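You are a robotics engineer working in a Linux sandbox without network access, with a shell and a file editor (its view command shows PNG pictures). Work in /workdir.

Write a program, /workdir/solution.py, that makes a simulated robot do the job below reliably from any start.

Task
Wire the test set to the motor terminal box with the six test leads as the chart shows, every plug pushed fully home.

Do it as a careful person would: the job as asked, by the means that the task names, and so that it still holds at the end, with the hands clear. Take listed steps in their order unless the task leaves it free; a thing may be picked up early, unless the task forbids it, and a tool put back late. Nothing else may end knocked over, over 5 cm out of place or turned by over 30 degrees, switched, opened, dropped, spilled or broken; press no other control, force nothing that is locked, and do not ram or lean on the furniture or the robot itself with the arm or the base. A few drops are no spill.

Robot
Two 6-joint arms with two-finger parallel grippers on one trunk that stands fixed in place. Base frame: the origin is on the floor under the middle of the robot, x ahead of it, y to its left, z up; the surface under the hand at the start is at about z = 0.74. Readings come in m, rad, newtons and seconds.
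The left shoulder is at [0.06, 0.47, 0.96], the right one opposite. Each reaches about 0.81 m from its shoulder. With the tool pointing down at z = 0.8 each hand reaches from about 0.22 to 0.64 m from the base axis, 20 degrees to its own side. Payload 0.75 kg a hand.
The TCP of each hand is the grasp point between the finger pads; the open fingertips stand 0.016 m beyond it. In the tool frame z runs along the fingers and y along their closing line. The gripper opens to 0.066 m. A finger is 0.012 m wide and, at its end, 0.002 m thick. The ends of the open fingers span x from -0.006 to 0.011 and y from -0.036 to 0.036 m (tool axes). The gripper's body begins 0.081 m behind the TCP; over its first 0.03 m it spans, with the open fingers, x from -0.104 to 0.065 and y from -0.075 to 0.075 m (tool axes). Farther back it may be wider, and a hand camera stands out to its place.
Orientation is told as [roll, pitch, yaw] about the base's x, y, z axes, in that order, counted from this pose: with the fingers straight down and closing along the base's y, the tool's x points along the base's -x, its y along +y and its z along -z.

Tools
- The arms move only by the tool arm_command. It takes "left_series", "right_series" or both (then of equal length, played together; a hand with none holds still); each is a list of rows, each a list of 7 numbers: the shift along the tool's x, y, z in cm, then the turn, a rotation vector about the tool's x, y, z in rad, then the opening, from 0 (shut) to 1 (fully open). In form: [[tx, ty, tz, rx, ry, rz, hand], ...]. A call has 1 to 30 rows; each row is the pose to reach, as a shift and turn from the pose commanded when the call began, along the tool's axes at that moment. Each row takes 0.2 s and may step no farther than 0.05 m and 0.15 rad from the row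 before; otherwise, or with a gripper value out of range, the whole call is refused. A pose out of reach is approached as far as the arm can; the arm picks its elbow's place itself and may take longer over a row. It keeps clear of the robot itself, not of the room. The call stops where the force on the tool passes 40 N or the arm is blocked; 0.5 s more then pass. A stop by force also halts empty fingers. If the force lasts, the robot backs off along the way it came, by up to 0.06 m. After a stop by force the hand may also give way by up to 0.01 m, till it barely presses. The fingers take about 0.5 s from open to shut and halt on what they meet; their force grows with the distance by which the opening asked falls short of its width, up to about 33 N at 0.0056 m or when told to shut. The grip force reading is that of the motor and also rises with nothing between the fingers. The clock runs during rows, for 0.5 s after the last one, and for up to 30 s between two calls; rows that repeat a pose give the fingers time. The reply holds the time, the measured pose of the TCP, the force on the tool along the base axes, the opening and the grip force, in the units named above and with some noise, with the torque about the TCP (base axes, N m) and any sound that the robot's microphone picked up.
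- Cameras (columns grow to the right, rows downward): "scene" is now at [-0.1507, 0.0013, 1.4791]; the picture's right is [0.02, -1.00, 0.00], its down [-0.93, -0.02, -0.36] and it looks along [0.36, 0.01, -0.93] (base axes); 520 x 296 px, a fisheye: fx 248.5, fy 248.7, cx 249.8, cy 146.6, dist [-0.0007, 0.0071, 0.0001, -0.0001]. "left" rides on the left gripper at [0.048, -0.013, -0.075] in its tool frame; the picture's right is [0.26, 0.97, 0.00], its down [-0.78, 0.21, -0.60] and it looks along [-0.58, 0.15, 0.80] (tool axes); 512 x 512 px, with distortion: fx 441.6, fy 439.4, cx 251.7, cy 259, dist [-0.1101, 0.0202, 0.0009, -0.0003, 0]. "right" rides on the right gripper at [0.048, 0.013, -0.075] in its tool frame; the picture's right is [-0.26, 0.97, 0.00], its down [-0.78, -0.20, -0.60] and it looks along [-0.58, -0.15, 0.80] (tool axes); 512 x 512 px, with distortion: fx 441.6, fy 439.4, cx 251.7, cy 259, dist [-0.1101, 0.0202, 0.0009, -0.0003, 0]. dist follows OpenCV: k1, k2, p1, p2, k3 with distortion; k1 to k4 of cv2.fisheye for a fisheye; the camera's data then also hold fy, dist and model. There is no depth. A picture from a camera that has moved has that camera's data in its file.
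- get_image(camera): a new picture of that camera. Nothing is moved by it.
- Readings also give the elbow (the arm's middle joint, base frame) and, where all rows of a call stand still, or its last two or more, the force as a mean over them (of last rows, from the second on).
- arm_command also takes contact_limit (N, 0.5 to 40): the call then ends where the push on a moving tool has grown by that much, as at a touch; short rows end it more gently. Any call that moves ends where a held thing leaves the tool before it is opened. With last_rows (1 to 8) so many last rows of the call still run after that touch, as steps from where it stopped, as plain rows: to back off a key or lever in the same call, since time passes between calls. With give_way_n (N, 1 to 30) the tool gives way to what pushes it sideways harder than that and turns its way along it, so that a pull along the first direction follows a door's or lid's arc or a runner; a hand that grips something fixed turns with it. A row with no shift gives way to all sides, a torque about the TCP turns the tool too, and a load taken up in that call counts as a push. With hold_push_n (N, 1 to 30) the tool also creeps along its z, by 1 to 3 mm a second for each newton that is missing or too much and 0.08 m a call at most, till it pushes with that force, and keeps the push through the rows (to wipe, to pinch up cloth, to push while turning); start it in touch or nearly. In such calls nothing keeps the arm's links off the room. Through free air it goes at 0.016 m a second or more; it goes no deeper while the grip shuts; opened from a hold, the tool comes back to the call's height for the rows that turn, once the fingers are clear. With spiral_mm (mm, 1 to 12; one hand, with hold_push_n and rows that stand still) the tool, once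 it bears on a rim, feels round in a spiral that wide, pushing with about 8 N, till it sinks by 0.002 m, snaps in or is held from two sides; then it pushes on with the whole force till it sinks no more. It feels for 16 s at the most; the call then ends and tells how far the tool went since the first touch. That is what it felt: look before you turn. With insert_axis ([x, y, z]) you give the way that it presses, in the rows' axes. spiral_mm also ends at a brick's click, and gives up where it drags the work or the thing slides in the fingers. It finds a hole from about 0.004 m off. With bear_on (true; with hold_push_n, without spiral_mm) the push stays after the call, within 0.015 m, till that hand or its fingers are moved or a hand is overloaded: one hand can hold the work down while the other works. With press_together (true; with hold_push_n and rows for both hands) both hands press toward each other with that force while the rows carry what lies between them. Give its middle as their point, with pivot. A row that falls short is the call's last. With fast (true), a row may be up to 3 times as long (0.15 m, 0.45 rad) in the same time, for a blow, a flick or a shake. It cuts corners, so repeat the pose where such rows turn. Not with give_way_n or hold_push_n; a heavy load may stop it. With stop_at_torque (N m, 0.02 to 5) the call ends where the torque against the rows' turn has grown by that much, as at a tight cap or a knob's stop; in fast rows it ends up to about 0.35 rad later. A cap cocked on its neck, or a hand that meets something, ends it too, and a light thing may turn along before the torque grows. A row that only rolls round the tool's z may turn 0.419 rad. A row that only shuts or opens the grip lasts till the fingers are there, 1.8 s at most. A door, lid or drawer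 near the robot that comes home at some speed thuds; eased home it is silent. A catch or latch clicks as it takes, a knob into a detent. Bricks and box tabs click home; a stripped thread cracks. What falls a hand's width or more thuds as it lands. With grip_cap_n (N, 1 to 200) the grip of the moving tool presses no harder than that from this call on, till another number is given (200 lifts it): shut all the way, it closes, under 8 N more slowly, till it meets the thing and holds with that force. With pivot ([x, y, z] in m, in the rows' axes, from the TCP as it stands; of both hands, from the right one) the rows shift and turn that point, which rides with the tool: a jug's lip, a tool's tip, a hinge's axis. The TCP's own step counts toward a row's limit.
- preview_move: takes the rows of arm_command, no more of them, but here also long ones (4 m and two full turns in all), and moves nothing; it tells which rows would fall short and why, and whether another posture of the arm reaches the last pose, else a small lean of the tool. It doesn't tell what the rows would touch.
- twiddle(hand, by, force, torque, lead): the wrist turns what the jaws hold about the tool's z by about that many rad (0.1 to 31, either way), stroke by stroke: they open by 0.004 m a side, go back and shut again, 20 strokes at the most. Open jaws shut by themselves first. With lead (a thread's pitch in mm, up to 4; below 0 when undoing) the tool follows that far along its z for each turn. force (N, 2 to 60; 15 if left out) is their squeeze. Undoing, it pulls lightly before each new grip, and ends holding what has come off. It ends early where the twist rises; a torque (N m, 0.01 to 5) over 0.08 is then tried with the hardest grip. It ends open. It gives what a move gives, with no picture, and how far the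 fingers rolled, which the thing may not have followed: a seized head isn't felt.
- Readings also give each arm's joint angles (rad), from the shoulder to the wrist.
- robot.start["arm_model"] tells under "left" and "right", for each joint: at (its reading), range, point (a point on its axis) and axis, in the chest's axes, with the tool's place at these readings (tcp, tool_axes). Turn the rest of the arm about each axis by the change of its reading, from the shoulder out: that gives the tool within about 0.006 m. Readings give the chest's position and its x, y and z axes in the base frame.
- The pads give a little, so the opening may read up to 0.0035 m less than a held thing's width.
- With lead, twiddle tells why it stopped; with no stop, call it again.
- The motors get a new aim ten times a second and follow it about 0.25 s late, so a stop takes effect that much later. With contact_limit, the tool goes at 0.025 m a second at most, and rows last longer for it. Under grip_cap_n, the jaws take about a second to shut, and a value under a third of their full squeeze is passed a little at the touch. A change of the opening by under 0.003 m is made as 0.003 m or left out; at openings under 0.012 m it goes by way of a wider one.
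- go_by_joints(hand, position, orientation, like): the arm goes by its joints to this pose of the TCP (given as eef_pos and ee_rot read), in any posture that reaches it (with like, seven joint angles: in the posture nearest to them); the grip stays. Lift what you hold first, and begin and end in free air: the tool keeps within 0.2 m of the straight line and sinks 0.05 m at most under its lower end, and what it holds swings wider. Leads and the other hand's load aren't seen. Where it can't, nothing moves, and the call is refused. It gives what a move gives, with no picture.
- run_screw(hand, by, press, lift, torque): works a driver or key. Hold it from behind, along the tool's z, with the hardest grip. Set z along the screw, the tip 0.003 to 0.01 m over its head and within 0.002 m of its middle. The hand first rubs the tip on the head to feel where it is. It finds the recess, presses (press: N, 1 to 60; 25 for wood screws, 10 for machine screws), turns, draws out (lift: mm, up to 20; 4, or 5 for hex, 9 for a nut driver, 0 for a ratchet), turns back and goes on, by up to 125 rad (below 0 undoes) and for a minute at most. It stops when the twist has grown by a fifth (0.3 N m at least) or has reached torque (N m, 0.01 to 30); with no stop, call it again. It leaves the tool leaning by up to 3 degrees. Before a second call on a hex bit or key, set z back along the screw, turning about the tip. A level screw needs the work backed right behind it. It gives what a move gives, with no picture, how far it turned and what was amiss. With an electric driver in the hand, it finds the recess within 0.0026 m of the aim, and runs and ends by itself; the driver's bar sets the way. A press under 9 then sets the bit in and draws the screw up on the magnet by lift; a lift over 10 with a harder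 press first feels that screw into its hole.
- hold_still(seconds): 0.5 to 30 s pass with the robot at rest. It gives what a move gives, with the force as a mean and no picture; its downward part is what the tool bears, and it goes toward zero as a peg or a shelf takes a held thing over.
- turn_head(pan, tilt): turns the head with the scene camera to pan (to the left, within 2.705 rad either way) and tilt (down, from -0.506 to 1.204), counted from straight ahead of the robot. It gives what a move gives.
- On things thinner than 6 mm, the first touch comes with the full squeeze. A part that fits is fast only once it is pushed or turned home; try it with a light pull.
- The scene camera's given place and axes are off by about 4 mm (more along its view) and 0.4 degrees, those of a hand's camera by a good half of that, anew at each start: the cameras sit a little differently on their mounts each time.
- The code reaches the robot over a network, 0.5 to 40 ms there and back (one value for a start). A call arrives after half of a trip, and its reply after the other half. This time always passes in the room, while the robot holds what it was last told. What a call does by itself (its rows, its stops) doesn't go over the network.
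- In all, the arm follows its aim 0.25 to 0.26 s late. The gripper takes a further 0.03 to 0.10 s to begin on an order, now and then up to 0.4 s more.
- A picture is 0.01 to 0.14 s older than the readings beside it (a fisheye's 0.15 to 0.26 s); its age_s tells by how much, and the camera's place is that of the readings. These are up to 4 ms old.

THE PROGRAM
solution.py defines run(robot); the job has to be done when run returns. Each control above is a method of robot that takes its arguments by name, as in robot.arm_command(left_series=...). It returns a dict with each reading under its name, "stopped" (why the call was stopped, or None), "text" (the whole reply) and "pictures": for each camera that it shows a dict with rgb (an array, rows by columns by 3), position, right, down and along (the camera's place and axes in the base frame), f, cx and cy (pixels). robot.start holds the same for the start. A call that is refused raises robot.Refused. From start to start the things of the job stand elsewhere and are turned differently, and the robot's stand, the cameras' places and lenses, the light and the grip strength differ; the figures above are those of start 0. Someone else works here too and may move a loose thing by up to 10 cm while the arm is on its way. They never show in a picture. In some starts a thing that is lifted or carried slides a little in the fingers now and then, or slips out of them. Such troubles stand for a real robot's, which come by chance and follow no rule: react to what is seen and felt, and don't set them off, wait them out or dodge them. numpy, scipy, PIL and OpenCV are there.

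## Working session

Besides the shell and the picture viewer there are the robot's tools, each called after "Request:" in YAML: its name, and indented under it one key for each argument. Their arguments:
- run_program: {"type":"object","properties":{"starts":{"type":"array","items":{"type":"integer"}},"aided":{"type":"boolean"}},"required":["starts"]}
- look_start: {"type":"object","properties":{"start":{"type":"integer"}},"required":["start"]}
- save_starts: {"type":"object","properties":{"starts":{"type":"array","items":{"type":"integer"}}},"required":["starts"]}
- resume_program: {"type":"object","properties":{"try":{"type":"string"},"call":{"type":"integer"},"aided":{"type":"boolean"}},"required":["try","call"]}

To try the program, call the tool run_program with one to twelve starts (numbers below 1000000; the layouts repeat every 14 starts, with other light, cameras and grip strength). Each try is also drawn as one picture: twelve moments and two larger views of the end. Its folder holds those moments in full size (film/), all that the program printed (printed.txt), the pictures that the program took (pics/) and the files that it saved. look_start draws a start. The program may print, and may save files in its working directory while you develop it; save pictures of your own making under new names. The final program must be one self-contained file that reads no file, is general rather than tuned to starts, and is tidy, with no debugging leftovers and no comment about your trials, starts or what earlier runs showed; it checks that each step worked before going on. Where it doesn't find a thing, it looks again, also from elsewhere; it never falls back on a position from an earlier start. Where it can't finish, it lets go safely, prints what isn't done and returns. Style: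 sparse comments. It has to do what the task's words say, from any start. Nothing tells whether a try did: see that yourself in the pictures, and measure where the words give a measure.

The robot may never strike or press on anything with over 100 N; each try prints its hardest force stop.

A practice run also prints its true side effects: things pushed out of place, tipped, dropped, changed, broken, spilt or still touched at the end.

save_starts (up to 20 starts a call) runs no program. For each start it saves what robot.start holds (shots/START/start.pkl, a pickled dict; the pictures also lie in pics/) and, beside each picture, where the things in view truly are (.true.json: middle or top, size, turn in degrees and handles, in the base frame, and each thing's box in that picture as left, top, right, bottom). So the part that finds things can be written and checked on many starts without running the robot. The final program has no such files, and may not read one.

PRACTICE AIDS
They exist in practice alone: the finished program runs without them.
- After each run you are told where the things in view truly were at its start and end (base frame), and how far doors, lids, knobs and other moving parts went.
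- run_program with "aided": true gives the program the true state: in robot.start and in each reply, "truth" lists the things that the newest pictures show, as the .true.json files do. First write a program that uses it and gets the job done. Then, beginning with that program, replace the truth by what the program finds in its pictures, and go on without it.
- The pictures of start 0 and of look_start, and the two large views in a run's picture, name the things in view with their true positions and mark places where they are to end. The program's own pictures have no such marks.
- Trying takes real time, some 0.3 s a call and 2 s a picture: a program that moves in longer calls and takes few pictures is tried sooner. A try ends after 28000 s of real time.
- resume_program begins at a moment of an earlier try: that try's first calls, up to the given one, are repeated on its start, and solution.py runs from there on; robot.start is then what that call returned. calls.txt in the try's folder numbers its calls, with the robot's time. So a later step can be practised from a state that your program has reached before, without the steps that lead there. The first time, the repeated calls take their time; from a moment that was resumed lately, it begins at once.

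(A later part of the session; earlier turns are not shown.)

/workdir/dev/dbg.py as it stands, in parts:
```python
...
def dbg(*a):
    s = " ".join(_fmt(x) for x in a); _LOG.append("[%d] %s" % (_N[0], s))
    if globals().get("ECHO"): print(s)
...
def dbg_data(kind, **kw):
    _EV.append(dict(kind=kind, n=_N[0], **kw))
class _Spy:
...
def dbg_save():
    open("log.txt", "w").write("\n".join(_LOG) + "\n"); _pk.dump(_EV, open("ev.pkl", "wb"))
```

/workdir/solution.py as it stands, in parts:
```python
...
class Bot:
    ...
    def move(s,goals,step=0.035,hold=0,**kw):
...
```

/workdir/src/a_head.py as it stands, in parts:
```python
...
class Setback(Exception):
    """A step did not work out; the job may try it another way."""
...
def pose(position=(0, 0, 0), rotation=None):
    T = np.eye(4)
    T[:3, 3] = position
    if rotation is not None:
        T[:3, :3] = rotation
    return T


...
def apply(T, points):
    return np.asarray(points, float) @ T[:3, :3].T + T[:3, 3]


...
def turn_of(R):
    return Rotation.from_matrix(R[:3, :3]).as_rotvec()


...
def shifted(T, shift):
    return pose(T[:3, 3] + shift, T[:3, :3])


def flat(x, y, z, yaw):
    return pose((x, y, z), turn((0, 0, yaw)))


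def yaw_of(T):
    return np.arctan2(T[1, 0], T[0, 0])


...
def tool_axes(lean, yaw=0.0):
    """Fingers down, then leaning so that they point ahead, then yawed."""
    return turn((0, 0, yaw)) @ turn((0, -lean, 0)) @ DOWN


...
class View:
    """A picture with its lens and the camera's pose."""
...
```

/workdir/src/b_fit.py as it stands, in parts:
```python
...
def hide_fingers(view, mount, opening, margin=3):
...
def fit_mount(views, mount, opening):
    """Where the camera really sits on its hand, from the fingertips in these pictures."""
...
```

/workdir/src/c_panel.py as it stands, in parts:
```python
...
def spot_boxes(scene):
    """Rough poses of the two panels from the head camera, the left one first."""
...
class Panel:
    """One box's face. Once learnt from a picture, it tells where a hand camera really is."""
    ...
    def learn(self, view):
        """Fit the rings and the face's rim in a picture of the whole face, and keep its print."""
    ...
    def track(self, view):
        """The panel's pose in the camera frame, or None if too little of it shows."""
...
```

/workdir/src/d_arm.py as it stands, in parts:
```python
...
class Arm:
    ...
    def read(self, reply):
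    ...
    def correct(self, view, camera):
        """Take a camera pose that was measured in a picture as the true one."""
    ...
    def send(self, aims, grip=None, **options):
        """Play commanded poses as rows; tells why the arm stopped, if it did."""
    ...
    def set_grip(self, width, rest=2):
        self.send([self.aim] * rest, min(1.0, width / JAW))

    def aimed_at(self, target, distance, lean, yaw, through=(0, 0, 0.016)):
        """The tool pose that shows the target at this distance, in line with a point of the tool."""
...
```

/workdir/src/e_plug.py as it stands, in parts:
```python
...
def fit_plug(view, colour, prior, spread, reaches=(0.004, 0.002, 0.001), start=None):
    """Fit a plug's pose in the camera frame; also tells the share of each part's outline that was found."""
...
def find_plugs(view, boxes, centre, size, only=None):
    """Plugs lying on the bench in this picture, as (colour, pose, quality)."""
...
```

```bash
cd /workdir; cat src/d_arm.py src/e_plug.py dev/dbg.py dev/lib.py dev/t5.py
```

```text
# ---------------------------------------------------------------- arms

class Arm:
    """One arm. Poses given to it are true ones: it allows for its joints' offsets, droop and friction."""

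    JOINTS = [0, 1, 3, 4, 5, 6]
    FRICTION = np.array([0.0065, 0.013, 0.008, 0.002, 0.002, 0.003])

    def __init__(self, robot, name):
        self.robot, self.name, self.side = robot, name, SIDE[name]
        start = robot.start
        model, chest = start["arm_model"][name], pose(start["chest position"], np.array(start["chest axes"]).T)
        self.zero = np.array(model["at"])[self.JOINTS]
        self.limits = np.array(model["range"])[self.JOINTS]
        self.points = apply(chest, model["point"])[self.JOINTS]
        self.axes = np.array(model["axis"])[self.JOINTS] @ chest[:3, :3].T
        self.axes /= np.linalg.norm(self.axes, axis=1, keepdims=True)
        self.home = chest @ pose(model["tcp"], Rotation.from_matrix(np.array(model["tool_axes"]).T).as_matrix())
        self.offset = np.zeros(6)
        self.trim = np.zeros((2, 6))
        self.read(start)
        self.told_mount = self.mount = inv(self.reading) @ View(start["pictures"][name]).told
        self.grip = min(1.0, self.opening / JAW)
        self.resync()

    def forward(self, q):
        """Tool pose, Jacobian and joint positions."""
        T, axes, points = np.eye(4), [], []
        for axis, point, angle in zip(self.axes, self.points, q - self.zero):
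            axes.append(T[:3, :3] @ axis)
            points.append(T[:3, :3] @ point + T[:3, 3])
            R = turn(axis * angle)
            T = T @ pose(point - R @ point, R)
        T, axes, points = T @ self.home, np.array(axes), np.array(points)
        return T, np.vstack([np.cross(axes, T[:3, 3] - points).T, axes.T]), points

    def inverse(self, T, q):
        q = np.array(q, float)
        for _ in range(40):
            now, J, _ = self.forward(q)
            miss = gap(now, T)
            if np.abs(miss).max() < 2e-6:
                break
            step = np.linalg.solve(J.T @ J + 1e-6 * np.eye(6), J.T @ miss)
            q += step / max(1, np.abs(step).max() / 0.3)
        return q, np.abs(miss).max() < 1e-3

    def droop(self, q):
        """How far the aim must lead each joint to bear the arm's weight."""
        T, _, points = self.forward(q)
        out = np.cross(self.axes[0] * np.sign(self.axes[0, 2]), turn(self.axes[0] * (q[0] - self.zero[0])) @ self.axes[1]) * -1
        elbow, wrist, tool = ((p - points[1]) @ out for p in (points[2], points[4], T[:3, 3]))
        return np.array([0, -0.012 * elbow - 0.028 * wrist - 0.008 * tool, -0.022 * (wrist - elbow) - 0.006 * (tool - elbow), 0, 0, 0])

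    def read(self, reply):
        name = self.name
        self.reading = pose(reply[name + "_eef_pos"], Rotation.from_euler("xyz", reply[name + "_ee_rot"]).as_matrix() @ DOWN)
        joints = np.array(reply[name + "_joint angles"])[self.JOINTS]
        self.q, solved = self.inverse(self.reading, joints)
        if not solved or np.abs(self.q - joints).max() > 0.05:
            self.q = joints
        self.opening, self.force = reply[name + "_opening"], np.array(reply[name + "_ft_force"])

    def resync(self):
        self.aim = self.forward(self.q + self.droop(self.q))[0]

    @property
    def tool(self):
        return self.forward(self.q + self.offset)[0]

    def look(self):
        view = View(self.robot.get_image(camera=self.name)["pictures"][self.name])
        self.reading = view.told @ inv(self.told_mount)
        q, solved = self.inverse(self.reading, self.q)
        if solved and np.abs(q - self.q).max() < 0.05:
            self.q = q
        view.pose = self.tool @ self.mount
        view.opening = self.opening
        hide_fingers(view, self.mount, self.opening)
        dbg_view(self, view)
        return view

    def correct(self, view, camera):
        """Take a camera pose that was measured in a picture as the true one."""
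        view.pose = camera
        for _ in range(3):
            T, J, _ = self.forward(self.q + self.offset)
            J = J * np.r_[1, 1, 1, 0.1, 0.1, 0.1][:, None]
            miss = gap(T, camera @ inv(self.mount)) * np.r_[1, 1, 1, 0.1, 0.1, 0.1]
            self.offset += np.linalg.solve(J.T @ J + 1e-6 * np.eye(6), J.T @ miss - 1e-6 * self.offset)

    def send(self, aims, grip=None, **options):
        """Play commanded poses as rows; tells why the arm stopped, if it did."""
        self.grip = self.grip if grip is None else grip
        for first in range(0, len(aims), 30):
            batch = [inv(self.aim) @ T for T in aims[first:first + 30]]
            rows = [[*(100 * T[:3, 3]).tolist(), *turn_of(T).tolist(), float(self.grip)] for T in batch]
            self.reply = self.robot.arm_command(**{self.name + "_series": rows}, **options)
            self.aim = self.aim @ batch[-1]
            self.read(self.reply)
            dbg_move(self, options)
            if self.reply["stopped"]:
                self.resync()
                return self.reply["stopped"]
        return None

    def lead(self, q, way):
        """The aim's lead on each joint that just slides it the given way (-1, 0 or 1)."""
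        edges = self.droop(q) + self.trim + np.outer((-1, 1), self.FRICTION)
        return edges.mean(0) + way * (edges[1] - edges[0]) / 2

    def move(self, *goals, grip=None, step=0.04, rest=0, **options):
        """Go through true tool poses in straight lines."""
        path = [self.tool]
        for goal in goals:
            d, first = gap(path[-1], goal), path[-1]
            count = int(max(np.linalg.norm(d[:3]) / step, np.linalg.norm(d[3:]) / 0.11)) + 1
            path += [blend(first, goal, (k + 1) / count) for k in range(count)]
        joints, aims = [self.q], []
        for T in path[1:]:
            q, solved = self.inverse(T, joints[-1] + self.offset)
            if not solved:
                raise Setback(f"the {self.name} hand cannot reach {T[:3, 3].round(2)}")
            joints.append(q - self.offset)
            way = np.clip((joints[-1] - joints[-2]) / 0.002, -1, 1)
            aims.append(self.forward(joints[-1] + self.lead(joints[-1], way))[0])
        stopped = self.send(self.spaced(aims) + aims[-1:] * rest, grip, **options)
        if not stopped and not options:
            self.learn_friction(joints[-2], joints[-1])
        return stopped

    def spaced(self, aims):
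        rows = [self.aim]
        for T in aims:
            d, first = gap(rows[-1], T), rows[-1]
            count = int(max(np.linalg.norm(d[:3]) / 0.048, np.linalg.norm(d[3:]) / 0.14)) + 1
            rows += [blend(first, T, (k + 1) / count) for k in range(count)]
        return rows[1:]

    def learn_friction(self, before, wanted):
        slid = wanted - before
        for j in np.flatnonzero(np.abs(slid) > 0.002):
            change = np.clip(wanted[j] - self.q[j], -0.01, 0.01)
            self.trim[:, j] += 0.25 * change
            self.trim[int(slid[j] > 0), j] += 0.25 * change
        self.trim = self.trim.clip(-0.04, 0.04)

    def set_grip(self, width, rest=2):
        self.send([self.aim] * rest, min(1.0, width / JAW))

    def aimed_at(self, target, distance, lean, yaw, through=(0, 0, 0.016)):
        """The tool pose that shows the target at this distance, in line with a point of the tool."""
        eye = self.mount[:3, 3]
        ray = (through - eye) / np.linalg.norm(through - eye)
        R = tool_axes(lean, yaw)
        return pose(target - R @ (eye + distance * ray), R)


# ---------------------------------------------------------------- plugs

HUES = {"red": (0.82, -0.43, -0.38), "yellow": (0.46, 0.36, -0.82), "green": (-0.69, 0.72, -0.03), "blue": (-0.63, -0.13, 0.77)}
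COLOURS = [*HUES, "white", "black"]
LYING = TABLE + BODY_RADIUS


def lathe(*rings, square=0.0):
    """Corners of a solid along x; each ring is (x, radius), and `square` flattens its four sides."""
    angle = (np.arange(16) + 0.5) * np.pi / 8
    round_part = np.c_[np.cos(angle), np.sin(angle)]
    return np.vstack([np.c_[np.full(16, x), (r - square) * round_part / np.cos(np.pi / 16) + square * np.sign(round_part)] for x, r in rings])


BODY = lathe((-BODY_HALF, 0.0058), (0.0008 - BODY_HALF, BODY_RADIUS), (BODY_HALF - 0.0008, BODY_RADIUS), (BODY_HALF, 0.0058), square=0.003)
PIN = lathe((BODY_HALF, PIN_RADIUS), (PIN_END - 0.0015, PIN_RADIUS), (PIN_END, 0.001))
BOOT = lathe((-BODY_HALF, 0.0042), (BOOT_END, 0.003))


def tones(view):
    """The picture in log colours, with the bench's colour as zero."""
    if not hasattr(view, "tones"):
        image = np.log(view.rgb + 10)
        uv = np.mgrid[8:image.shape[1]:16, 8:image.shape[0]:16].reshape(2, -1).T
        rays = view.rays(uv) @ view.pose[:3, :3].T
        hits = view.pose[:3, 3] + rays * (TABLE - view.pose[2, 3]) / np.minimum(rays[:, 2:], -1e-3)
        free = sample(view.free, uv) > 0.5
        bench = free & (hits[:, 0] > 0.25) & (hits[:, 0] < 0.52)
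        view.tones = image - np.median(sample(image, uv)[bench if bench.sum() > 40 else free], 0)
    return view.tones


def colour_of(tone):
    chroma = tone - tone.mean()
    strength = np.linalg.norm(chroma)
    if strength > 0.25:
        name = max(HUES, key=lambda hue: chroma @ HUES[hue])
        return name if chroma @ HUES[name] > 0.9 * strength else None
    if strength < 0.13 and not -0.5 < tone.mean() < 0.05:
        return "white" if tone.mean() > 0 else "black"
    return None


def likeness(view, colour):
    """A picture in which this colour is bright."""
    image = tones(view)
    if colour in HUES:
        return (image - image.mean(2, keepdims=True)) @ np.float32(HUES[colour]) * 100
    return np.exp(image.mean(2)) * (200 if colour == "white" else -150)


def plug_outline(view, T):
    """Silhouette points of a plug, their normals, and their part: 0 body, 1 pin, 2 boot."""
    solids = (BODY, PIN, BOOT)
    hulls = [cv2.convexHull(view.lens(apply(T, solid)).astype(np.float32)) for solid in solids]
    size = 0.001 * view.K[0, 0] / T[2, 3]
    kept = []
    for k, solid in enumerate(solids):
        points, normals = outline(view, T, solid, max(1.0, 0.6 * size))
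        keep = np.array([all(cv2.pointPolygonTest(hull, tuple(uv), True) < -0.6 * size for j, hull in enumerate(hulls) if j != k)
                         for uv in view.lens(apply(T, points))])
        if solid is BOOT:
            keep &= points[:, 0] > BOOT_END + 0.001
        kept.append((points[keep], normals[keep], np.full(keep.sum(), k)))
    return [np.concatenate(column) for column in zip(*kept)]


def fit_plug(view, colour, prior, spread, reaches=(0.004, 0.002, 0.001), start=None):
    """Fit a plug's pose in the camera frame; also tells the share of each part's outline that was found."""
    T, image = prior if start is None else start, likeness(view, colour)
    if T[2, 3] < 0.04:
        return T, np.zeros(3), np.zeros(3)
    size = view.K[0, 0] / T[2, 3]
    for reach in reaches:
        points, normals, part = plug_outline(view, T)
        uv, reach = view.lens(apply(T, points)), max(1.5, reach * size)
        found, strength = find_edges(view, image, uv, normals, reach, 1)
        pin = part == 1
        if pin.any():
            found[pin], strength[pin] = find_edges(view, tones(view) * 100, uv[pin], normals[pin], min(reach, max(1.5, 0.002 * size)))
        keep = strength > 2.5
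        if keep.sum() < 12:
            return T, np.zeros(3), np.zeros(3)
        T, miss = solve_pose(view, T, points[keep], found[keep], normals[keep], prior, spread, prior, max(0.6, 0.00035 * size))
    shown = np.bincount(part, sample(view.free, uv) > 0.99, 3)
    hits = np.bincount(part[keep][miss < max(0.8, 0.0005 * size)], minlength=3)
    return T, hits / np.maximum(shown, 4), shown / np.maximum(np.bincount(part, minlength=3), 1)


def bench_map(view, boxes, centre, size):
    """The bench seen from above at 1 mm a cell: tones, where they are valid, and each cell's place."""
    steps = np.arange(-size / 2, size / 2, 0.001)
    grid = np.stack(np.broadcast_arrays(centre[0] + steps[:, None], centre[1] + steps[None, :], LYING), -1)
    uv, eye = view.pixels(grid), view.pose[:3, 3]
    valid = (sample(view.free, uv) > 0.99) & (np.linalg.norm(grid - eye, axis=-1) < 3.2 * (eye[2] - LYING))
    valid &= (grid[..., 0] > 0.24) & (grid[..., 0] < 0.68) & ((grid - eye) @ view.pose[:3, 2] > 0.03)
    for box in boxes:
        foot = apply(inv(box), grid)
        valid &= (foot[..., 0] < 0) | (np.abs(foot[..., 1]) > BOX_HALF)
        corners = np.array(list(itertools.product((0, BOX_DEPTH), (-BOX_HALF, BOX_HALF), (-SOCKET_HEIGHT, BOX_HEIGHT - SOCKET_HEIGHT))))
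        start, end = apply(inv(box), eye), foot
        with np.errstate(divide="ignore", invalid="ignore"):
            near, far = (corners[0] - start) / (end - start), (corners[-1] - start) / (end - start)
        valid &= np.minimum(near, far).max(-1) > np.minimum(np.maximum(near, far).min(-1), 1)
    return sample(tones(view), uv), valid, grid


def find_plugs(view, boxes, centre, size, only=None):
    """Plugs lying on the bench in this picture, as (colour, pose, quality)."""
    image, valid, grid = bench_map(view, boxes, centre, size)
    n = len(image)
    best, best_yaw, best_tone = np.zeros((n, n), np.float32), np.zeros((n, n)), np.zeros((n, n, 3), np.float32)
    weight = valid.astype(np.float32)
    layers = np.dstack([image * weight[..., None], weight])
    squares = (image ** 2).sum(2) * weight
    x, y = np.mgrid[-18:19, -18:19]
    for yaw in rad(np.arange(-90, 90, 11.25)):
        ahead, aside = x * np.cos(yaw) + y * np.sin(yaw), y * np.cos(yaw) - x * np.sin(yaw)
        bands = [((np.abs(ahead) < 13) & (np.abs(aside - at) < half)).astype(np.float32) for at, half in ((0, 4.8), (10.5, 2), (-10.5, 2))]
        sums = [cv2.filter2D(layers, -1, band / band.sum()) for band in bands]
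        core, left, right = (s[..., :3] / (s[..., 3:] + 1e-3) for s in sums)
        scatter = np.sqrt(np.maximum(cv2.filter2D(squares, -1, bands[0] / bands[0].sum()) / (sums[0][..., 3] + 1e-3) - (core ** 2).sum(2), 0))
        contrast = np.minimum(np.linalg.norm(core - left, axis=2), np.linalg.norm(core - right, axis=2))
        score = contrast / (scatter + 0.08) * (sums[0][..., 3] > 0.9) * (np.minimum(sums[1][..., 3], sums[2][..., 3]) > 0.3)
        better = score > best
        best[better], best_yaw[better], best_tone[better] = score[better], yaw, core[better]
    plugs = []
    tops = np.argwhere((best == cv2.dilate(best, np.ones((15, 15), np.uint8))) & (best > 1.0))
    for r, c in sorted(tops.tolist(), key=lambda top: -best[top[0], top[1]])[:16]:
        colour = colour_of(best_tone[r, c])
        if colour is None or colour != (only or colour) or any(np.linalg.norm(T[:2, 3] - grid[r, c, :2]) < 0.011 for _, T, _ in plugs):
            continue
        fits = []
        for yaw in best_yaw[r, c] + np.array([0, np.pi]):
            prior = inv(view.pose) @ flat(*grid[r, c], yaw)
            T, hits, shown = fit_plug(view, colour, prior, np.array([0.008, 0.004, 0.002, 0.01, 0.02, 0.2]), (0.006, 0.003, 0.0015, 0.001))
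            fits.append((hits @ (0.5, 0.25, 0.25), hits, shown, view.pose @ T))
        fits.sort(key=lambda fit: -fit[0])
        quality, hits, shown, T = fits[0]
        dbg("cand", colour, T[:3, 3], np.degrees(yaw_of(T)), best[r, c], hits, shown, fits[1][0])
        if hits[0] > 0.55 and shown[0] > 0.6 and quality > 0.55 and all(np.linalg.norm(T[:2, 3] - other[:2, 3]) > 0.011 for _, other, _ in plugs):
            plugs.append((colour, T, quality))
    return plugs


import pickle as _pk, time as _tm
_LOG, _EV, _N = [], [], [0]
def _fmt(x):
    if isinstance(x, np.ndarray): return np.array2string(x, precision=4 if np.abs(x).max(initial=0) < 1 else 1, suppress_small=True, max_line_width=300)
    if isinstance(x, (float, np.floating)): return "%.4g" % x
    return str(x)
def dbg(*a):
    s = " ".join(_fmt(x) for x in a); _LOG.append("[%d] %s" % (_N[0], s))
    if globals().get("ECHO"): print(s)
def dbg_view(arm, view):
    _EV.append(dict(kind="view", n=_N[0], arm=arm.name, pose=view.pose.copy(), mount=arm.mount.copy(), opening=arm.opening, q=arm.q.copy(), offset=arm.offset.copy()))
def dbg_move(arm, options):
    r = arm.reply
    _EV.append(dict(kind="move", n=_N[0], arm=arm.name, aim=arm.aim.copy(), q=arm.q.copy(), options=options, stopped=r["stopped"], force=arm.force, tool=arm.tool, opening=arm.opening))
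    extra = [l for l in r["text"].split("\n") if not l.startswith(("left_", "right_", "time_s", "chest", "head pan", "left joints", "right joints"))]
    dbg("  mv", arm.name, arm.tool[:3, 3], "q", arm.q.round(2).tolist(), "lag", (arm.aim[:3, 3] - arm.reading[:3, 3]) * 1e3, "F", arm.force, "op", arm.opening, r["stopped"] or "", *extra)
def dbg_data(kind, **kw):
    _EV.append(dict(kind=kind, n=_N[0], **kw))
class _Spy:
    def __init__(s, r): s._r = r; s.start = r.start; s.Refused = r.Refused; s.truth = r.start.get("truth")
    def __getattr__(s, k):
        f = getattr(s._r, k)
        def g(**kw):
            if k != "preview_move": _N[0] += 1
            r = f(**kw)
            if r.get("truth"): s.truth = r["truth"]; _EV.append(dict(kind="truth", n=_N[0], truth=r["truth"]))
            return r
        return g
def dbg_save():
    open("log.txt", "w").write("\n".join(_LOG) + "\n"); _pk.dump(_EV, open("ev.pkl", "wb"))
import glob, json, pickle, os
os.chdir('/workdir')
for _f in sorted(glob.glob('src/[a-e]*.py'))+['dev/dbg.py']: exec(compile(open(_f).read(),_f,'exec'))
np.set_printoptions(suppress=True,precision=4,linewidth=200)
def load(f):
    d=json.load(open(f[:-4]+'.json')); d['rgb']=cv2.imread(f)[...,::-1].copy(); return d
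class Fake:
    def __init__(s,i): s.start=pickle.load(open(f'shots/{i}/start.pkl','rb'))
def save(im,f='dev/v.png'): cv2.imwrite(f,np.clip(im,0,255).astype(np.uint8)[...,::-1])
def tile(ims,cols):
    H=max(i.shape[0] for i in ims);W=max(i.shape[1] for i in ims)
    ims=[np.pad(i,((0,H-i.shape[0]),(0,W-i.shape[1]),(0,0))) for i in ims]
    while len(ims)%cols: ims.append(np.zeros_like(ims[0]))
    return np.vstack([np.hstack(ims[i:i+cols]) for i in range(0,len(ims),cols)])
def draw(v,T,im=None,col=(255,0,255),sc=1):
    im=v.rgb.copy() if im is None else im
    p,n,k=plug_outline(v,T)
    for u in (v.lens(apply(T,p))+0.5)*sc-0.5:
        x,y=u.round().astype(int)
        if 0<=x<im.shape[1] and 0<=y<im.shape[0]: im[y,x]=col
    return im
def crop(v,T,half=60,sc=3,col=(255,0,255)):
    im=cv2.resize(v.rgb,None,fx=sc,fy=sc,interpolation=cv2.INTER_CUBIC); draw(v,T,im,col,sc)
    x,y=(v.lens(T[:3,3])*sc).astype(int); h=half*sc
    return np.pad(im,((h,h),(h,h),(0,0)))[y:y+2*h,x:x+2*h][::-1,::-1]
exec(open('/workdir/dev/lib.py').read()); ECHO=False
import time
B=[flat(0.534,0.137,0.795,0),flat(0.534,-0.133,0.795,0)]; out=[]
for h,b,names in(('left',B[0],['000','008','012','038','041']),('right',B[1],['000','006','009','013','039','042'])):
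    a=Arm(Fake(0),h)
    vs=[View(load(f'runs/003_start0/pics/{n}_{h}.png')) for n in names]
    m,q=fit_mount(vs,a.mount,0.0659)
    P=Panel(b); hide_fingers(vs[0],m,0.0659); P.learn(vs[0])
    for v,n in zip(vs,names):
        hide_fingers(v,m,0.0659); v.pose=b@inv(P.track(v)); t=time.time(); ECHO=True
        F=find_plugs(v,B,v.pose[:2,3]+[0.17,0],0.44); print(h,n,len(F),time.time()-t); ECHO=False
        if n in('038','039','041'): out+=[crop(v,inv(v.pose)@T,55,3) for c,T,q in F]
save(tile(out[:12],6))
```

```bash
cd /workdir; ls runs/003_start0/pics | grep png | tr '\n' ' '; cat dev/mt.py; cat dev/e1.py; cat dev/base.py; python dev/mt.py dev/v.png 3 1 runs/003_start0/pics/{005_left,008_left,012_left,038_left,041_left,039_right}.png
```

```text
000_left.png 000_right.png 000_scene.png 003_scene.png 005_left.png 006_right.png 008_left.png 009_right.png 012_left.png 013_right.png 015_left.png 016_right.png 038_left.png 039_right.png 041_left.png 042_right.png import sys,cv2,numpy as np
# usage: mt.py out cols scale files...
out,cols,sc=sys.argv[1],int(sys.argv[2]),float(sys.argv[3])
ims=[]
for f in sys.argv[4:]:
    im=cv2.imread(f)
    if f.endswith('left.png') or f.endswith('right.png'): im=np.ascontiguousarray(im[::-1,::-1])
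    im=cv2.resize(im,None,fx=sc,fy=sc,interpolation=cv2.INTER_CUBIC if sc>1 else cv2.INTER_AREA)
    cv2.putText(im,f.split('/')[-1][:-4],(3,14),0,0.5,(255,0,255),1)
    ims.append(im)
H=max(i.shape[0] for i in ims);W=max(i.shape[1] for i in ims)
ims=[np.pad(i,((0,H-i.shape[0]),(0,W-i.shape[1]),(0,0))) for i in ims]
while len(ims)%cols: ims.append(np.zeros_like(ims[0]))
cv2.imwrite(out,np.vstack([np.hstack(ims[i:i+cols]) for i in range(0,len(ims),cols)]))
def run(robot):
    b=Bot(robot); D=np.radians
    try:
        r=b.move({'left':([0.25,0.40,1.05],rpy(0,D(-20),0),1),'right':([0.25,-0.40,1.05],rpy(0,D(-20),0),1)})
        print(r['text']); print(r.keys())
        r=b.call('turn_head',pan=0.0,tilt=0.75); print(r['text'])
        r=b.call('get_image',camera='scene'); print(r['text']); print(r.keys())
        b.move({'left':([0.40,0.15,1.05],rpy(0,D(-45),0),1),'right':([0.40,-0.15,0.92],rpy(0,D(-30),0),1)})
        b.pic('left'); b.pic('right')
        b.move({'left':([0.43,0.12,0.88],rpy(0,D(-35),0),1),'right':([0.43,-0.14,0.88],rpy(0,D(-35),0),1)})
        b.pic('left'); b.pic('right')
        b.move({'left':([0.46,0.12,0.83],rpy(0,D(-40),0),1),'right':([0.46,-0.14,0.83],rpy(0,D(-40),0),1)})
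        b.pic('left'); b.pic('right')
        b.move({'left':([0.46,0.12,0.83],rpy(0,D(-40),0),0.2),'right':([0.46,-0.14,0.83],rpy(0,D(-40),0),0.2)},hold=3)
        b.pic('left'); b.pic('right')
        r=b.call('preview_move',left_series=[[0,-30,0,0,0,0,1]]); print(r)
        for d in [(0,.001,0),(0,.002,0),(0,.003,0),(0,.004,0),(0,.006,0),(0,.004,0),(0,.002,0),(0,0,0),(0,0,.002),(0,0,.004),(0,0,.006),(0,0,.008),(0,0,.006),(0,0,.004),(0,0,.002),(0,0,0)]:
            b.move({'left':(np.array([0.46,0.12,0.83])+d,rpy(0,D(-40),0),0.2),'right':(np.array([0.46,-0.14,0.83])+d,rpy(0,D(-40),0),0.2)})
        b.move({'left':([0.40,0.12,0.90],rpy(0,D(-10),D(-20)),1),'right':([0.40,-0.14,0.90],rpy(0,D(-10),D(20)),1)})
        b.pic('left'); b.pic('right')
        b.move({'left':([0.42,0.22,0.88],rpy(0,D(-30),D(-30)),1),'right':([0.42,-0.24,0.88],rpy(0,D(-30),D(30)),1)})
        b.pic('left'); b.pic('right')
        r=b.call('go_by_joints',hand='left',position=[0.42,0.22,0.88],orientation=[0,-0.5,0]); print(r['text'])
    finally: b.save()
import time, pickle
import numpy as np, cv2
from scipy.spatial.transform import Rotation as Rot
R0=np.diag([-1.,1.,-1.])
def rpy(r,p,y): return Rot.from_euler('xyz',[r,p,y]).as_matrix()@R0
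class Bot:
    def __init__(s,robot):
        s.r=robot; s.last=robot.start; s.log=[]
        s.cmd={h:s.meas(h) for h in('left','right')}
        s.op={h:min(1,s.last[h+'_opening']/0.066) for h in s.cmd}
    def meas(s,h): return np.array(s.last[h+'_eef_pos'],float), rpy(*s.last[h+'_ee_rot'])
    def call(s,name,**kw):
        t=time.time(); r=getattr(s.r,name)(**kw)
        if 'left_eef_pos' in r: s.last=r
        s.log.append((name,kw,{h:s.cmd[h] for h in s.cmd},r))
        print('  [%s %.1fs real, t=%s, stopped=%s pics=%s]'%(name,time.time()-t,r.get('time_s'),r.get('stopped'),list(r.get('pictures',{}))))
        return r
    def rows(s,h,p,R,op,n):
        p0,Rc=s.cmd[h]; d=Rc.T@(p-p0)*100; w=Rot.from_matrix(Rc.T@R).as_rotvec()
        return [[*(d*k/n).tolist(),*(w*k/n).tolist(),float(op)] for k in range(1,n+1)]
    def move(s,goals,step=0.035,hold=0,**kw):
        n=1
        for h,(p,R,op) in goals.items():
            p0,Rc=s.cmd[h]
            n=max(n,int(np.ceil(np.linalg.norm(np.array(p)-p0)/step)),int(np.ceil(Rot.from_matrix(Rc.T@R).magnitude()/0.12)))
        a={}
        for h,(p,R,op) in goals.items():
            rw=s.rows(h,np.array(p,float),R,op,n); a[h+'_series']=rw+[rw[-1]]*hold
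            s.cmd[h]=(np.array(p,float),R); s.op[h]=op
        r=s.call('arm_command',**a,**kw)
        for h in goals:
            p,R=s.meas(h)
            print(h,'cmd',np.round(s.cmd[h][0],4),'err mm',np.round((p-s.cmd[h][0])*1e3,1),'deg',np.round(np.degrees(Rot.from_matrix(R@s.cmd[h][1].T).as_rotvec()),2),'F',r[h+'_ft_force'],'op',r[h+'_opening'],r[h+'_grasp_force'])
        return r
    def pic(s,c): return s.call('get_image',camera=c)['pictures'][c]
    def save(s,n='log.pkl'): pickle.dump(s.log,open(n,'wb'))
```

View /workdir/dev/v.png

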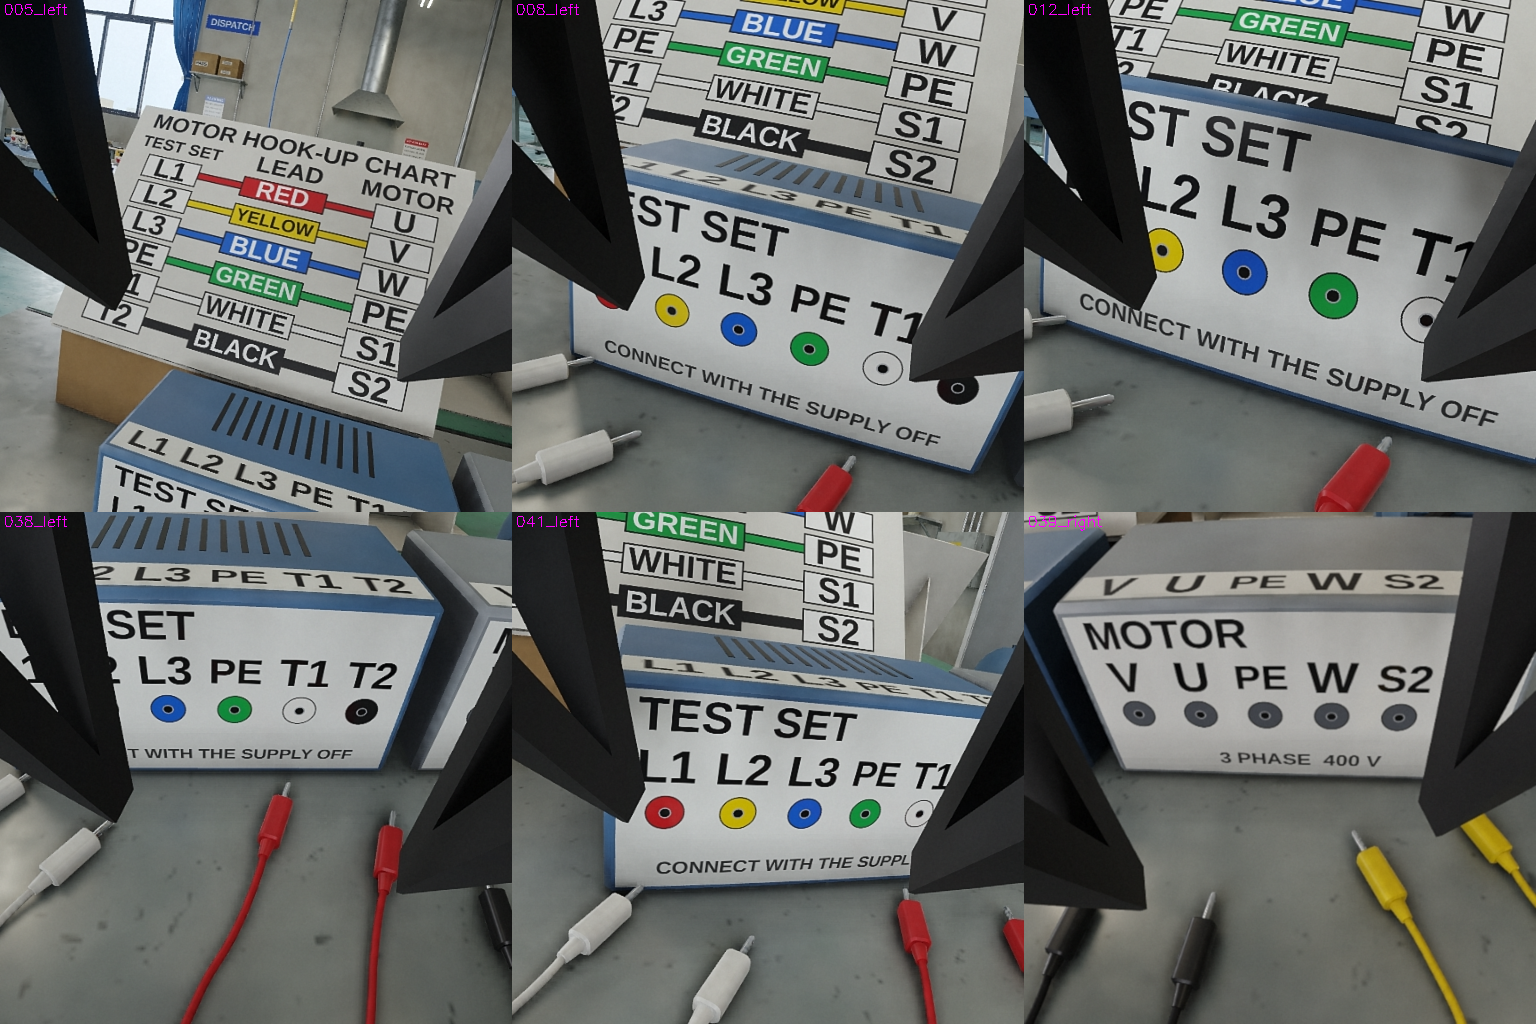

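View /workdir/start0/pics/000_scene.png

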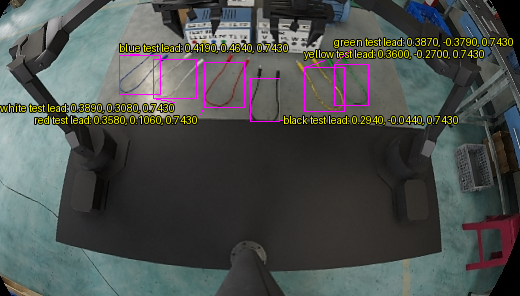

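```bash
cd /workdir; cat > dev/build.py <<'EOF'
import sys,glob,re
# usage: build.py [final | dev [extra.py]]
mode=sys.argv[1]
text="".join(open(f).read() for f in sorted(glob.glob('/workdir/src/*.py')))
if mode=='final':
    text="".join(l for l in text.splitlines(True) if not re.match(r'\s*dbg\w*\(',l))
    text=text.rstrip()+"\n"
else:
    text+="\n"+open('/workdir/dev/dbg.py').read()
    for f in sys.argv[2:]: text+="\n"+open(f).read()
    text+='''
_run = run
def run(robot):
    import traceback
    try: _run(_Spy(robot))
    except Exception: dbg(traceback.format_exc()); print(traceback.format_exc()[-900:])
    finally: dbg_save()
'''
compile(text,'solution.py','exec')
open('/workdir/solution.py','w').write(text)
print(len(text.splitlines()),'lines')
EOF
cat > src/g_job.py <<'EOF'
# ---------------------------------------------------------------- the job

LEAN = rad(30)


class Job:
    def __init__(self, robot):
        self.robot = robot
        self.arms = [Arm(robot, name) for name in SIDE]
        self.panels = []

    def park(self, arm):
        arm.move(pose((0.25, 0.40 * arm.side, 1.05), tool_axes(rad(20))), grip=1)

    def look(self, arm, first=None):
        """A hand picture; where a panel shows, it also tells where the hand truly is."""
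        view = arm.look()
        ahead = apply(view.pose, (0, 0, 0.15))
        view.anchor = None
        for panel in sorted(self.panels, key=lambda p: (p is not first, np.linalg.norm(p.pose[:3, 3] - ahead))):
            T = panel.track(view) if panel.print is not None else None
            if T is not None:
                arm.correct(view, panel.pose @ inv(T))
                view.anchor = panel
                break
        return view

    def find_boxes(self):
        for arm in self.arms:
            self.park(arm)
        for pan, tilt in ((0, 0.75), (0.15, 0.6), (-0.15, 0.9)):
            self.robot.turn_head(pan=pan, tilt=tilt)
            boxes = spot_boxes(View(self.robot.get_image(camera="scene")["pictures"]["scene"]))
            if boxes:
                self.panels = [Panel(T) for T in boxes]
                return
        raise Setback("the two boxes were not found")

    def learn_panels(self):
        sightings = []
        for arm, panel in zip(self.arms, self.panels):
            views, yaw = [], yaw_of(panel.pose)
            for distance, lean, aside in ((0.40, 20, 0), (0.45, 15, 0), (0.45, 15, 0.025), (0.45, 15, -0.025), (0.5, 5, 0)):
                target = apply(panel.pose, (0, aside, 0.005))
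                arm.move(arm.aimed_at(target, distance, rad(lean), yaw - rad(10) * arm.side, (-0.015, 0, 0.016)), rest=2)
                views.append(arm.look())
                if panel.learn(views[-1]):
                    break
            else:
                raise Setback("a socket panel could not be made out")
            for distance, lean, aside, swing in ((0.27, 20, -0.09, -15), (0.22, 25, 0.06, -20)):
                target = apply(panel.pose, (0, aside * arm.side, 0))
                arm.move(arm.aimed_at(target, distance, rad(lean), yaw + rad(swing) * arm.side), rest=2)
                views.append(arm.look())
            mount, quality = fit_mount(views, arm.mount, arm.opening)
            dbg("mount", arm.name, quality, gap(arm.mount, mount) * 1e3)
            if quality > 0.6:
                for view in views:
                    view.pose = view.pose @ inv(arm.mount) @ mount
                    hide_fingers(view, mount, arm.opening)
                arm.mount = mount
            sightings += views[-3:]
            self.park(arm)
        self.place_panels(sightings)

    def place_panels(self, views):
        """Put the panels where the hand cameras' places and their pictures agree best."""
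        rough = np.array([[*p.pose[:2, 3], yaw_of(p.pose)] for p in self.panels])
        seen = [(view, [(k, T) for k, T in enumerate(p.track(view) for p in self.panels) if T is not None]) for view in views]
        placed = lambda x: [flat(px, py, TABLE + SOCKET_HEIGHT, yaw) for px, py, yaw in x.reshape(2, 3)]

        def residuals(x):
            poses, parts = placed(x), [((x.reshape(2, 3) - rough) / (0.015, 0.01, 0.03)).ravel()]
            for view, found in seen:
                cameras = [poses[k] @ inv(T) for k, T in found]
                parts += [gap(view.pose, camera)[[0, 1, 5]] / (0.005, 0.005, 0.08) for camera in cameras]
                if len(cameras) == 2:
                    parts.append(gap(*cameras)[[0, 1, 5]] / (0.003, 0.003, 0.012))
            return np.concatenate(parts)

        x = least_squares(residuals, rough.ravel(), loss="soft_l1", x_scale=0.01).x
        dbg("panels", rough.ravel(), x, [[k for k, _ in found] for _, found in seen], residuals(x))
        for panel, T in zip(self.panels, placed(x)):
            panel.pose = T


def run(robot):
    Job(robot)
EOF
cat > dev/e3.py <<'EOF'
def truth_plugs(job):
    return [(t['name'], t) for t in job.robot.truth if 'plug' in t['name']]
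def run(robot):
    job=Job(robot); job.find_boxes(); job.learn_panels()
    arm=job.arms[0]; P=job.panels[0]; B=[p.pose for p in job.panels]
    arm.move(arm.aimed_at(np.array([0.48,0.10,TABLE]),0.2,rad(10),rad(-10)),rest=2)
    v=job.look(arm)
    F=find_plugs(v,B,(0.47,0.1),0.25,'red')
    T=max(F,key=lambda f:f[1][1,3])[1]
    def grasp_of(T):
        G=flat(T[0,3],T[1,3],LYING,yaw_of(T))
        return G@pose((-0.0045,0,0.0112),tool_axes(LEAN))
    for up in (0.04,0.02):
        arm.move(shifted(grasp_of(T),(0,0,up)),grip=0.45,rest=3)
        v=job.look(arm)
        prior=inv(v.pose)@flat(T[0,3],T[1,3],LYING,yaw_of(T))
        C,h,s=fit_plug(v,'red',prior,np.array([0.006,0.006,0.001,0.01,0.02,0.2]))
        T=v.pose@C; dbg('plug',T[:3,3],np.degrees(yaw_of(T)),h,s)
    G=grasp_of(T)
    for up in (0.006,0.002,-0.002,-0.005):
        arm.move(shifted(G,(0,0,up)),rest=2,step=0.01)
    v=job.look(arm)
    arm.set_grip(0,4)
    dbg(arm.reply['text'])
    v=job.look(arm)
    held=inv(G)@flat(T[0,3],T[1,3],LYING,yaw_of(T))
    arm.move(shifted(G,(-0.01,0,0.05)),rest=2,step=0.02)
    v=job.look(arm)
    C,h,s=fit_plug(v,'red',inv(arm.mount)@held,np.array([0.004,0.001,0.003,0.03,0.15,0.04]))
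    dbg('held',gap(held,arm.mount@C)*1e3,h,s); dbg_data('fit',T=C)
    held=arm.mount@C
    for gapx in (0.02,0.008,0.004):
        arm.move(P.pose@pose(SOCKETS[0]-(PIN_END+gapx,0,0))@inv(held),rest=2,step=0.02)
        v=job.look(arm,P)
        C,h,s=fit_plug(v,'red',inv(arm.mount)@held,np.array([0.004,0.001,0.003,0.03,0.15,0.04]))
        held=arm.mount@C; dbg_data('fit',T=C)
        rel=inv(P.pose)@v.pose@C
        dbg('tip',(apply(rel,(PIN_END,0,0))-SOCKETS[0])*1e3,np.degrees(turn_of(rel)),h,s)
    axis=(inv(arm.tool)@P.pose)[:3,0]
    arm.send([arm.aim]*10,hold_push_n=20,spiral_mm=4,insert_axis=axis.tolist())
    dbg(arm.reply['text']); print(arm.reply['text'])
    v=job.look(arm,P)
    C,h,s=fit_plug(v,'red',inv(arm.mount)@held,np.array([0.004,0.001,0.003,0.03,0.15,0.04])); dbg_data('fit',T=C)
    rel=inv(P.pose)@v.pose@C
    dbg('tip',(apply(rel,(PIN_END,0,0))-SOCKETS[0])*1e3,np.degrees(turn_of(rel)),h,s)
    arm.resync_to=None
    arm.set_grip(0.026,3)
    v=job.look(arm,P)
    arm.move(shifted(arm.tool,(-0.015,0,0.035)),rest=2)
    v=job.look(arm,P)
    arm.move(arm.aimed_at(apply(P.pose,SOCKETS[0]),0.15,rad(5),rad(-40)),grip=1,rest=2)
    v=job.look(arm,P)
EOF
python dev/build.py dev dev/e3.py
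```

```text
888 lines
```

Request:
run_program:
  starts: [0]
  aided: true

```text
start 0: the program ran to its end; ended at 69 s after 47 calls; force stops 0; side effects: none; picture: runs/005_start0/film.png
truly, at the start (base frame, m): blue test lead middle [0.419, 0.464, 0.743]; blue plug middle [0.51, 0.356, 0.746], turned -126.0 degrees; white test lead middle [0.389, 0.308, 0.743]; white plug middle [0.515, 0.254, 0.746], turned -128.0 degrees; white plug middle [0.474, 0.2, 0.746], turned -127.0 degrees; red test lead middle [0.358, 0.106, 0.743]; red plug middle [0.498, 0.088, 0.746], turned -111.0 degrees; red plug middle [0.474, 0.025, 0.746], turned -111.0 degrees; black test lead middle [0.294, -0.044, 0.743]; black plug middle [0.43, -0.025, 0.746], turned -96.0 degrees; black plug middle [0.423, -0.092, 0.746], turned -96.0 degrees; yellow test lead middle [0.36, -0.27, 0.743]; yellow plug middle [0.468, -0.179, 0.746], turned -64.0 degrees; yellow plug middle [0.498, -0.24, 0.746], turned -64.0 degrees; green test lead middle [0.387, -0.379, 0.743]; green plug middle [0.503, -0.306, 0.746], turned -72.0 degrees
truly, at the end (base frame, m): blue test lead middle [0.419, 0.464, 0.743]; white test lead middle [0.389, 0.308, 0.743]; white plug middle [0.515, 0.255, 0.746], turned -128.0 degrees; white plug middle [0.474, 0.2, 0.746], turned -127.0 degrees; red test lead middle [0.361, 0.143, 0.746]; red plug middle [0.508, 0.223, 0.748], turned -77.0 degrees; black test lead middle [0.294, -0.044, 0.743]; yellow test lead middle [0.36, -0.27, 0.743]; yellow plug middle [0.468, -0.179, 0.746], turned -64.0 degrees; yellow plug middle [0.498, -0.24, 0.746], turned -64.0 degrees; green test lead middle [0.387, -0.379, 0.743]; green plug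 middle [0.503, -0.306, 0.746], turned -72.0 degrees; green plug middle [0.524, -0.371, 0.746], turned -72.0 degrees; hook-up chart middle [0.803, 0.213, 0.923], turned -91.0 degrees
time_s: 63.6
left_eef_pos: [0.5093, 0.2236, 0.8116]
left_ee_rot: [0.122, -0.471, -0.073]
left_ft_force: [-19.5, 8.4, 5.6]
left_mean force: [-15.92, 1.2, 0.6]
left_torque: [0.12, 0.04, 0.09]
left_opening: 0.0117
left_grasp_force: 32.7
left_joint angles: [0.635, 0.576, 0.0, 1.686, -0.618, 0.632, 1.051]
left_elbow: [0.2321, 0.3428, 1.179]
right_eef_pos: [0.2513, -0.3997, 1.0531]
right_ee_rot: [0.01, -0.36, 0.0]
right_ft_force: [-0.4, -0.3, -0.9]
right_mean force: [0.47, -0.15, -0.42]
right_torque: [0.0, 0.01, 0.02]
right_opening: 0.0659
right_grasp_force: 0.0
right_joint angles: [0.513, -0.749, 0.0, 2.253, -0.169, 1.319, 0.527]
right_elbow: [-0.0802, -0.549, 1.2201]
left joints allow a turn about the tool's z of: [4.014, -1.92]
the left tool went since the first touch: [0.001, -0.0003, -0.0002]
chest position: [-0.0003, -0.0001, 0.9601]
chest axes: [[1.0, 0.0, 0.0004], [0.0, 1.0, -0.0001], [-0.0004, 0.0001, 1.0]]
head pan, tilt: [-0.002, 0.752]
```

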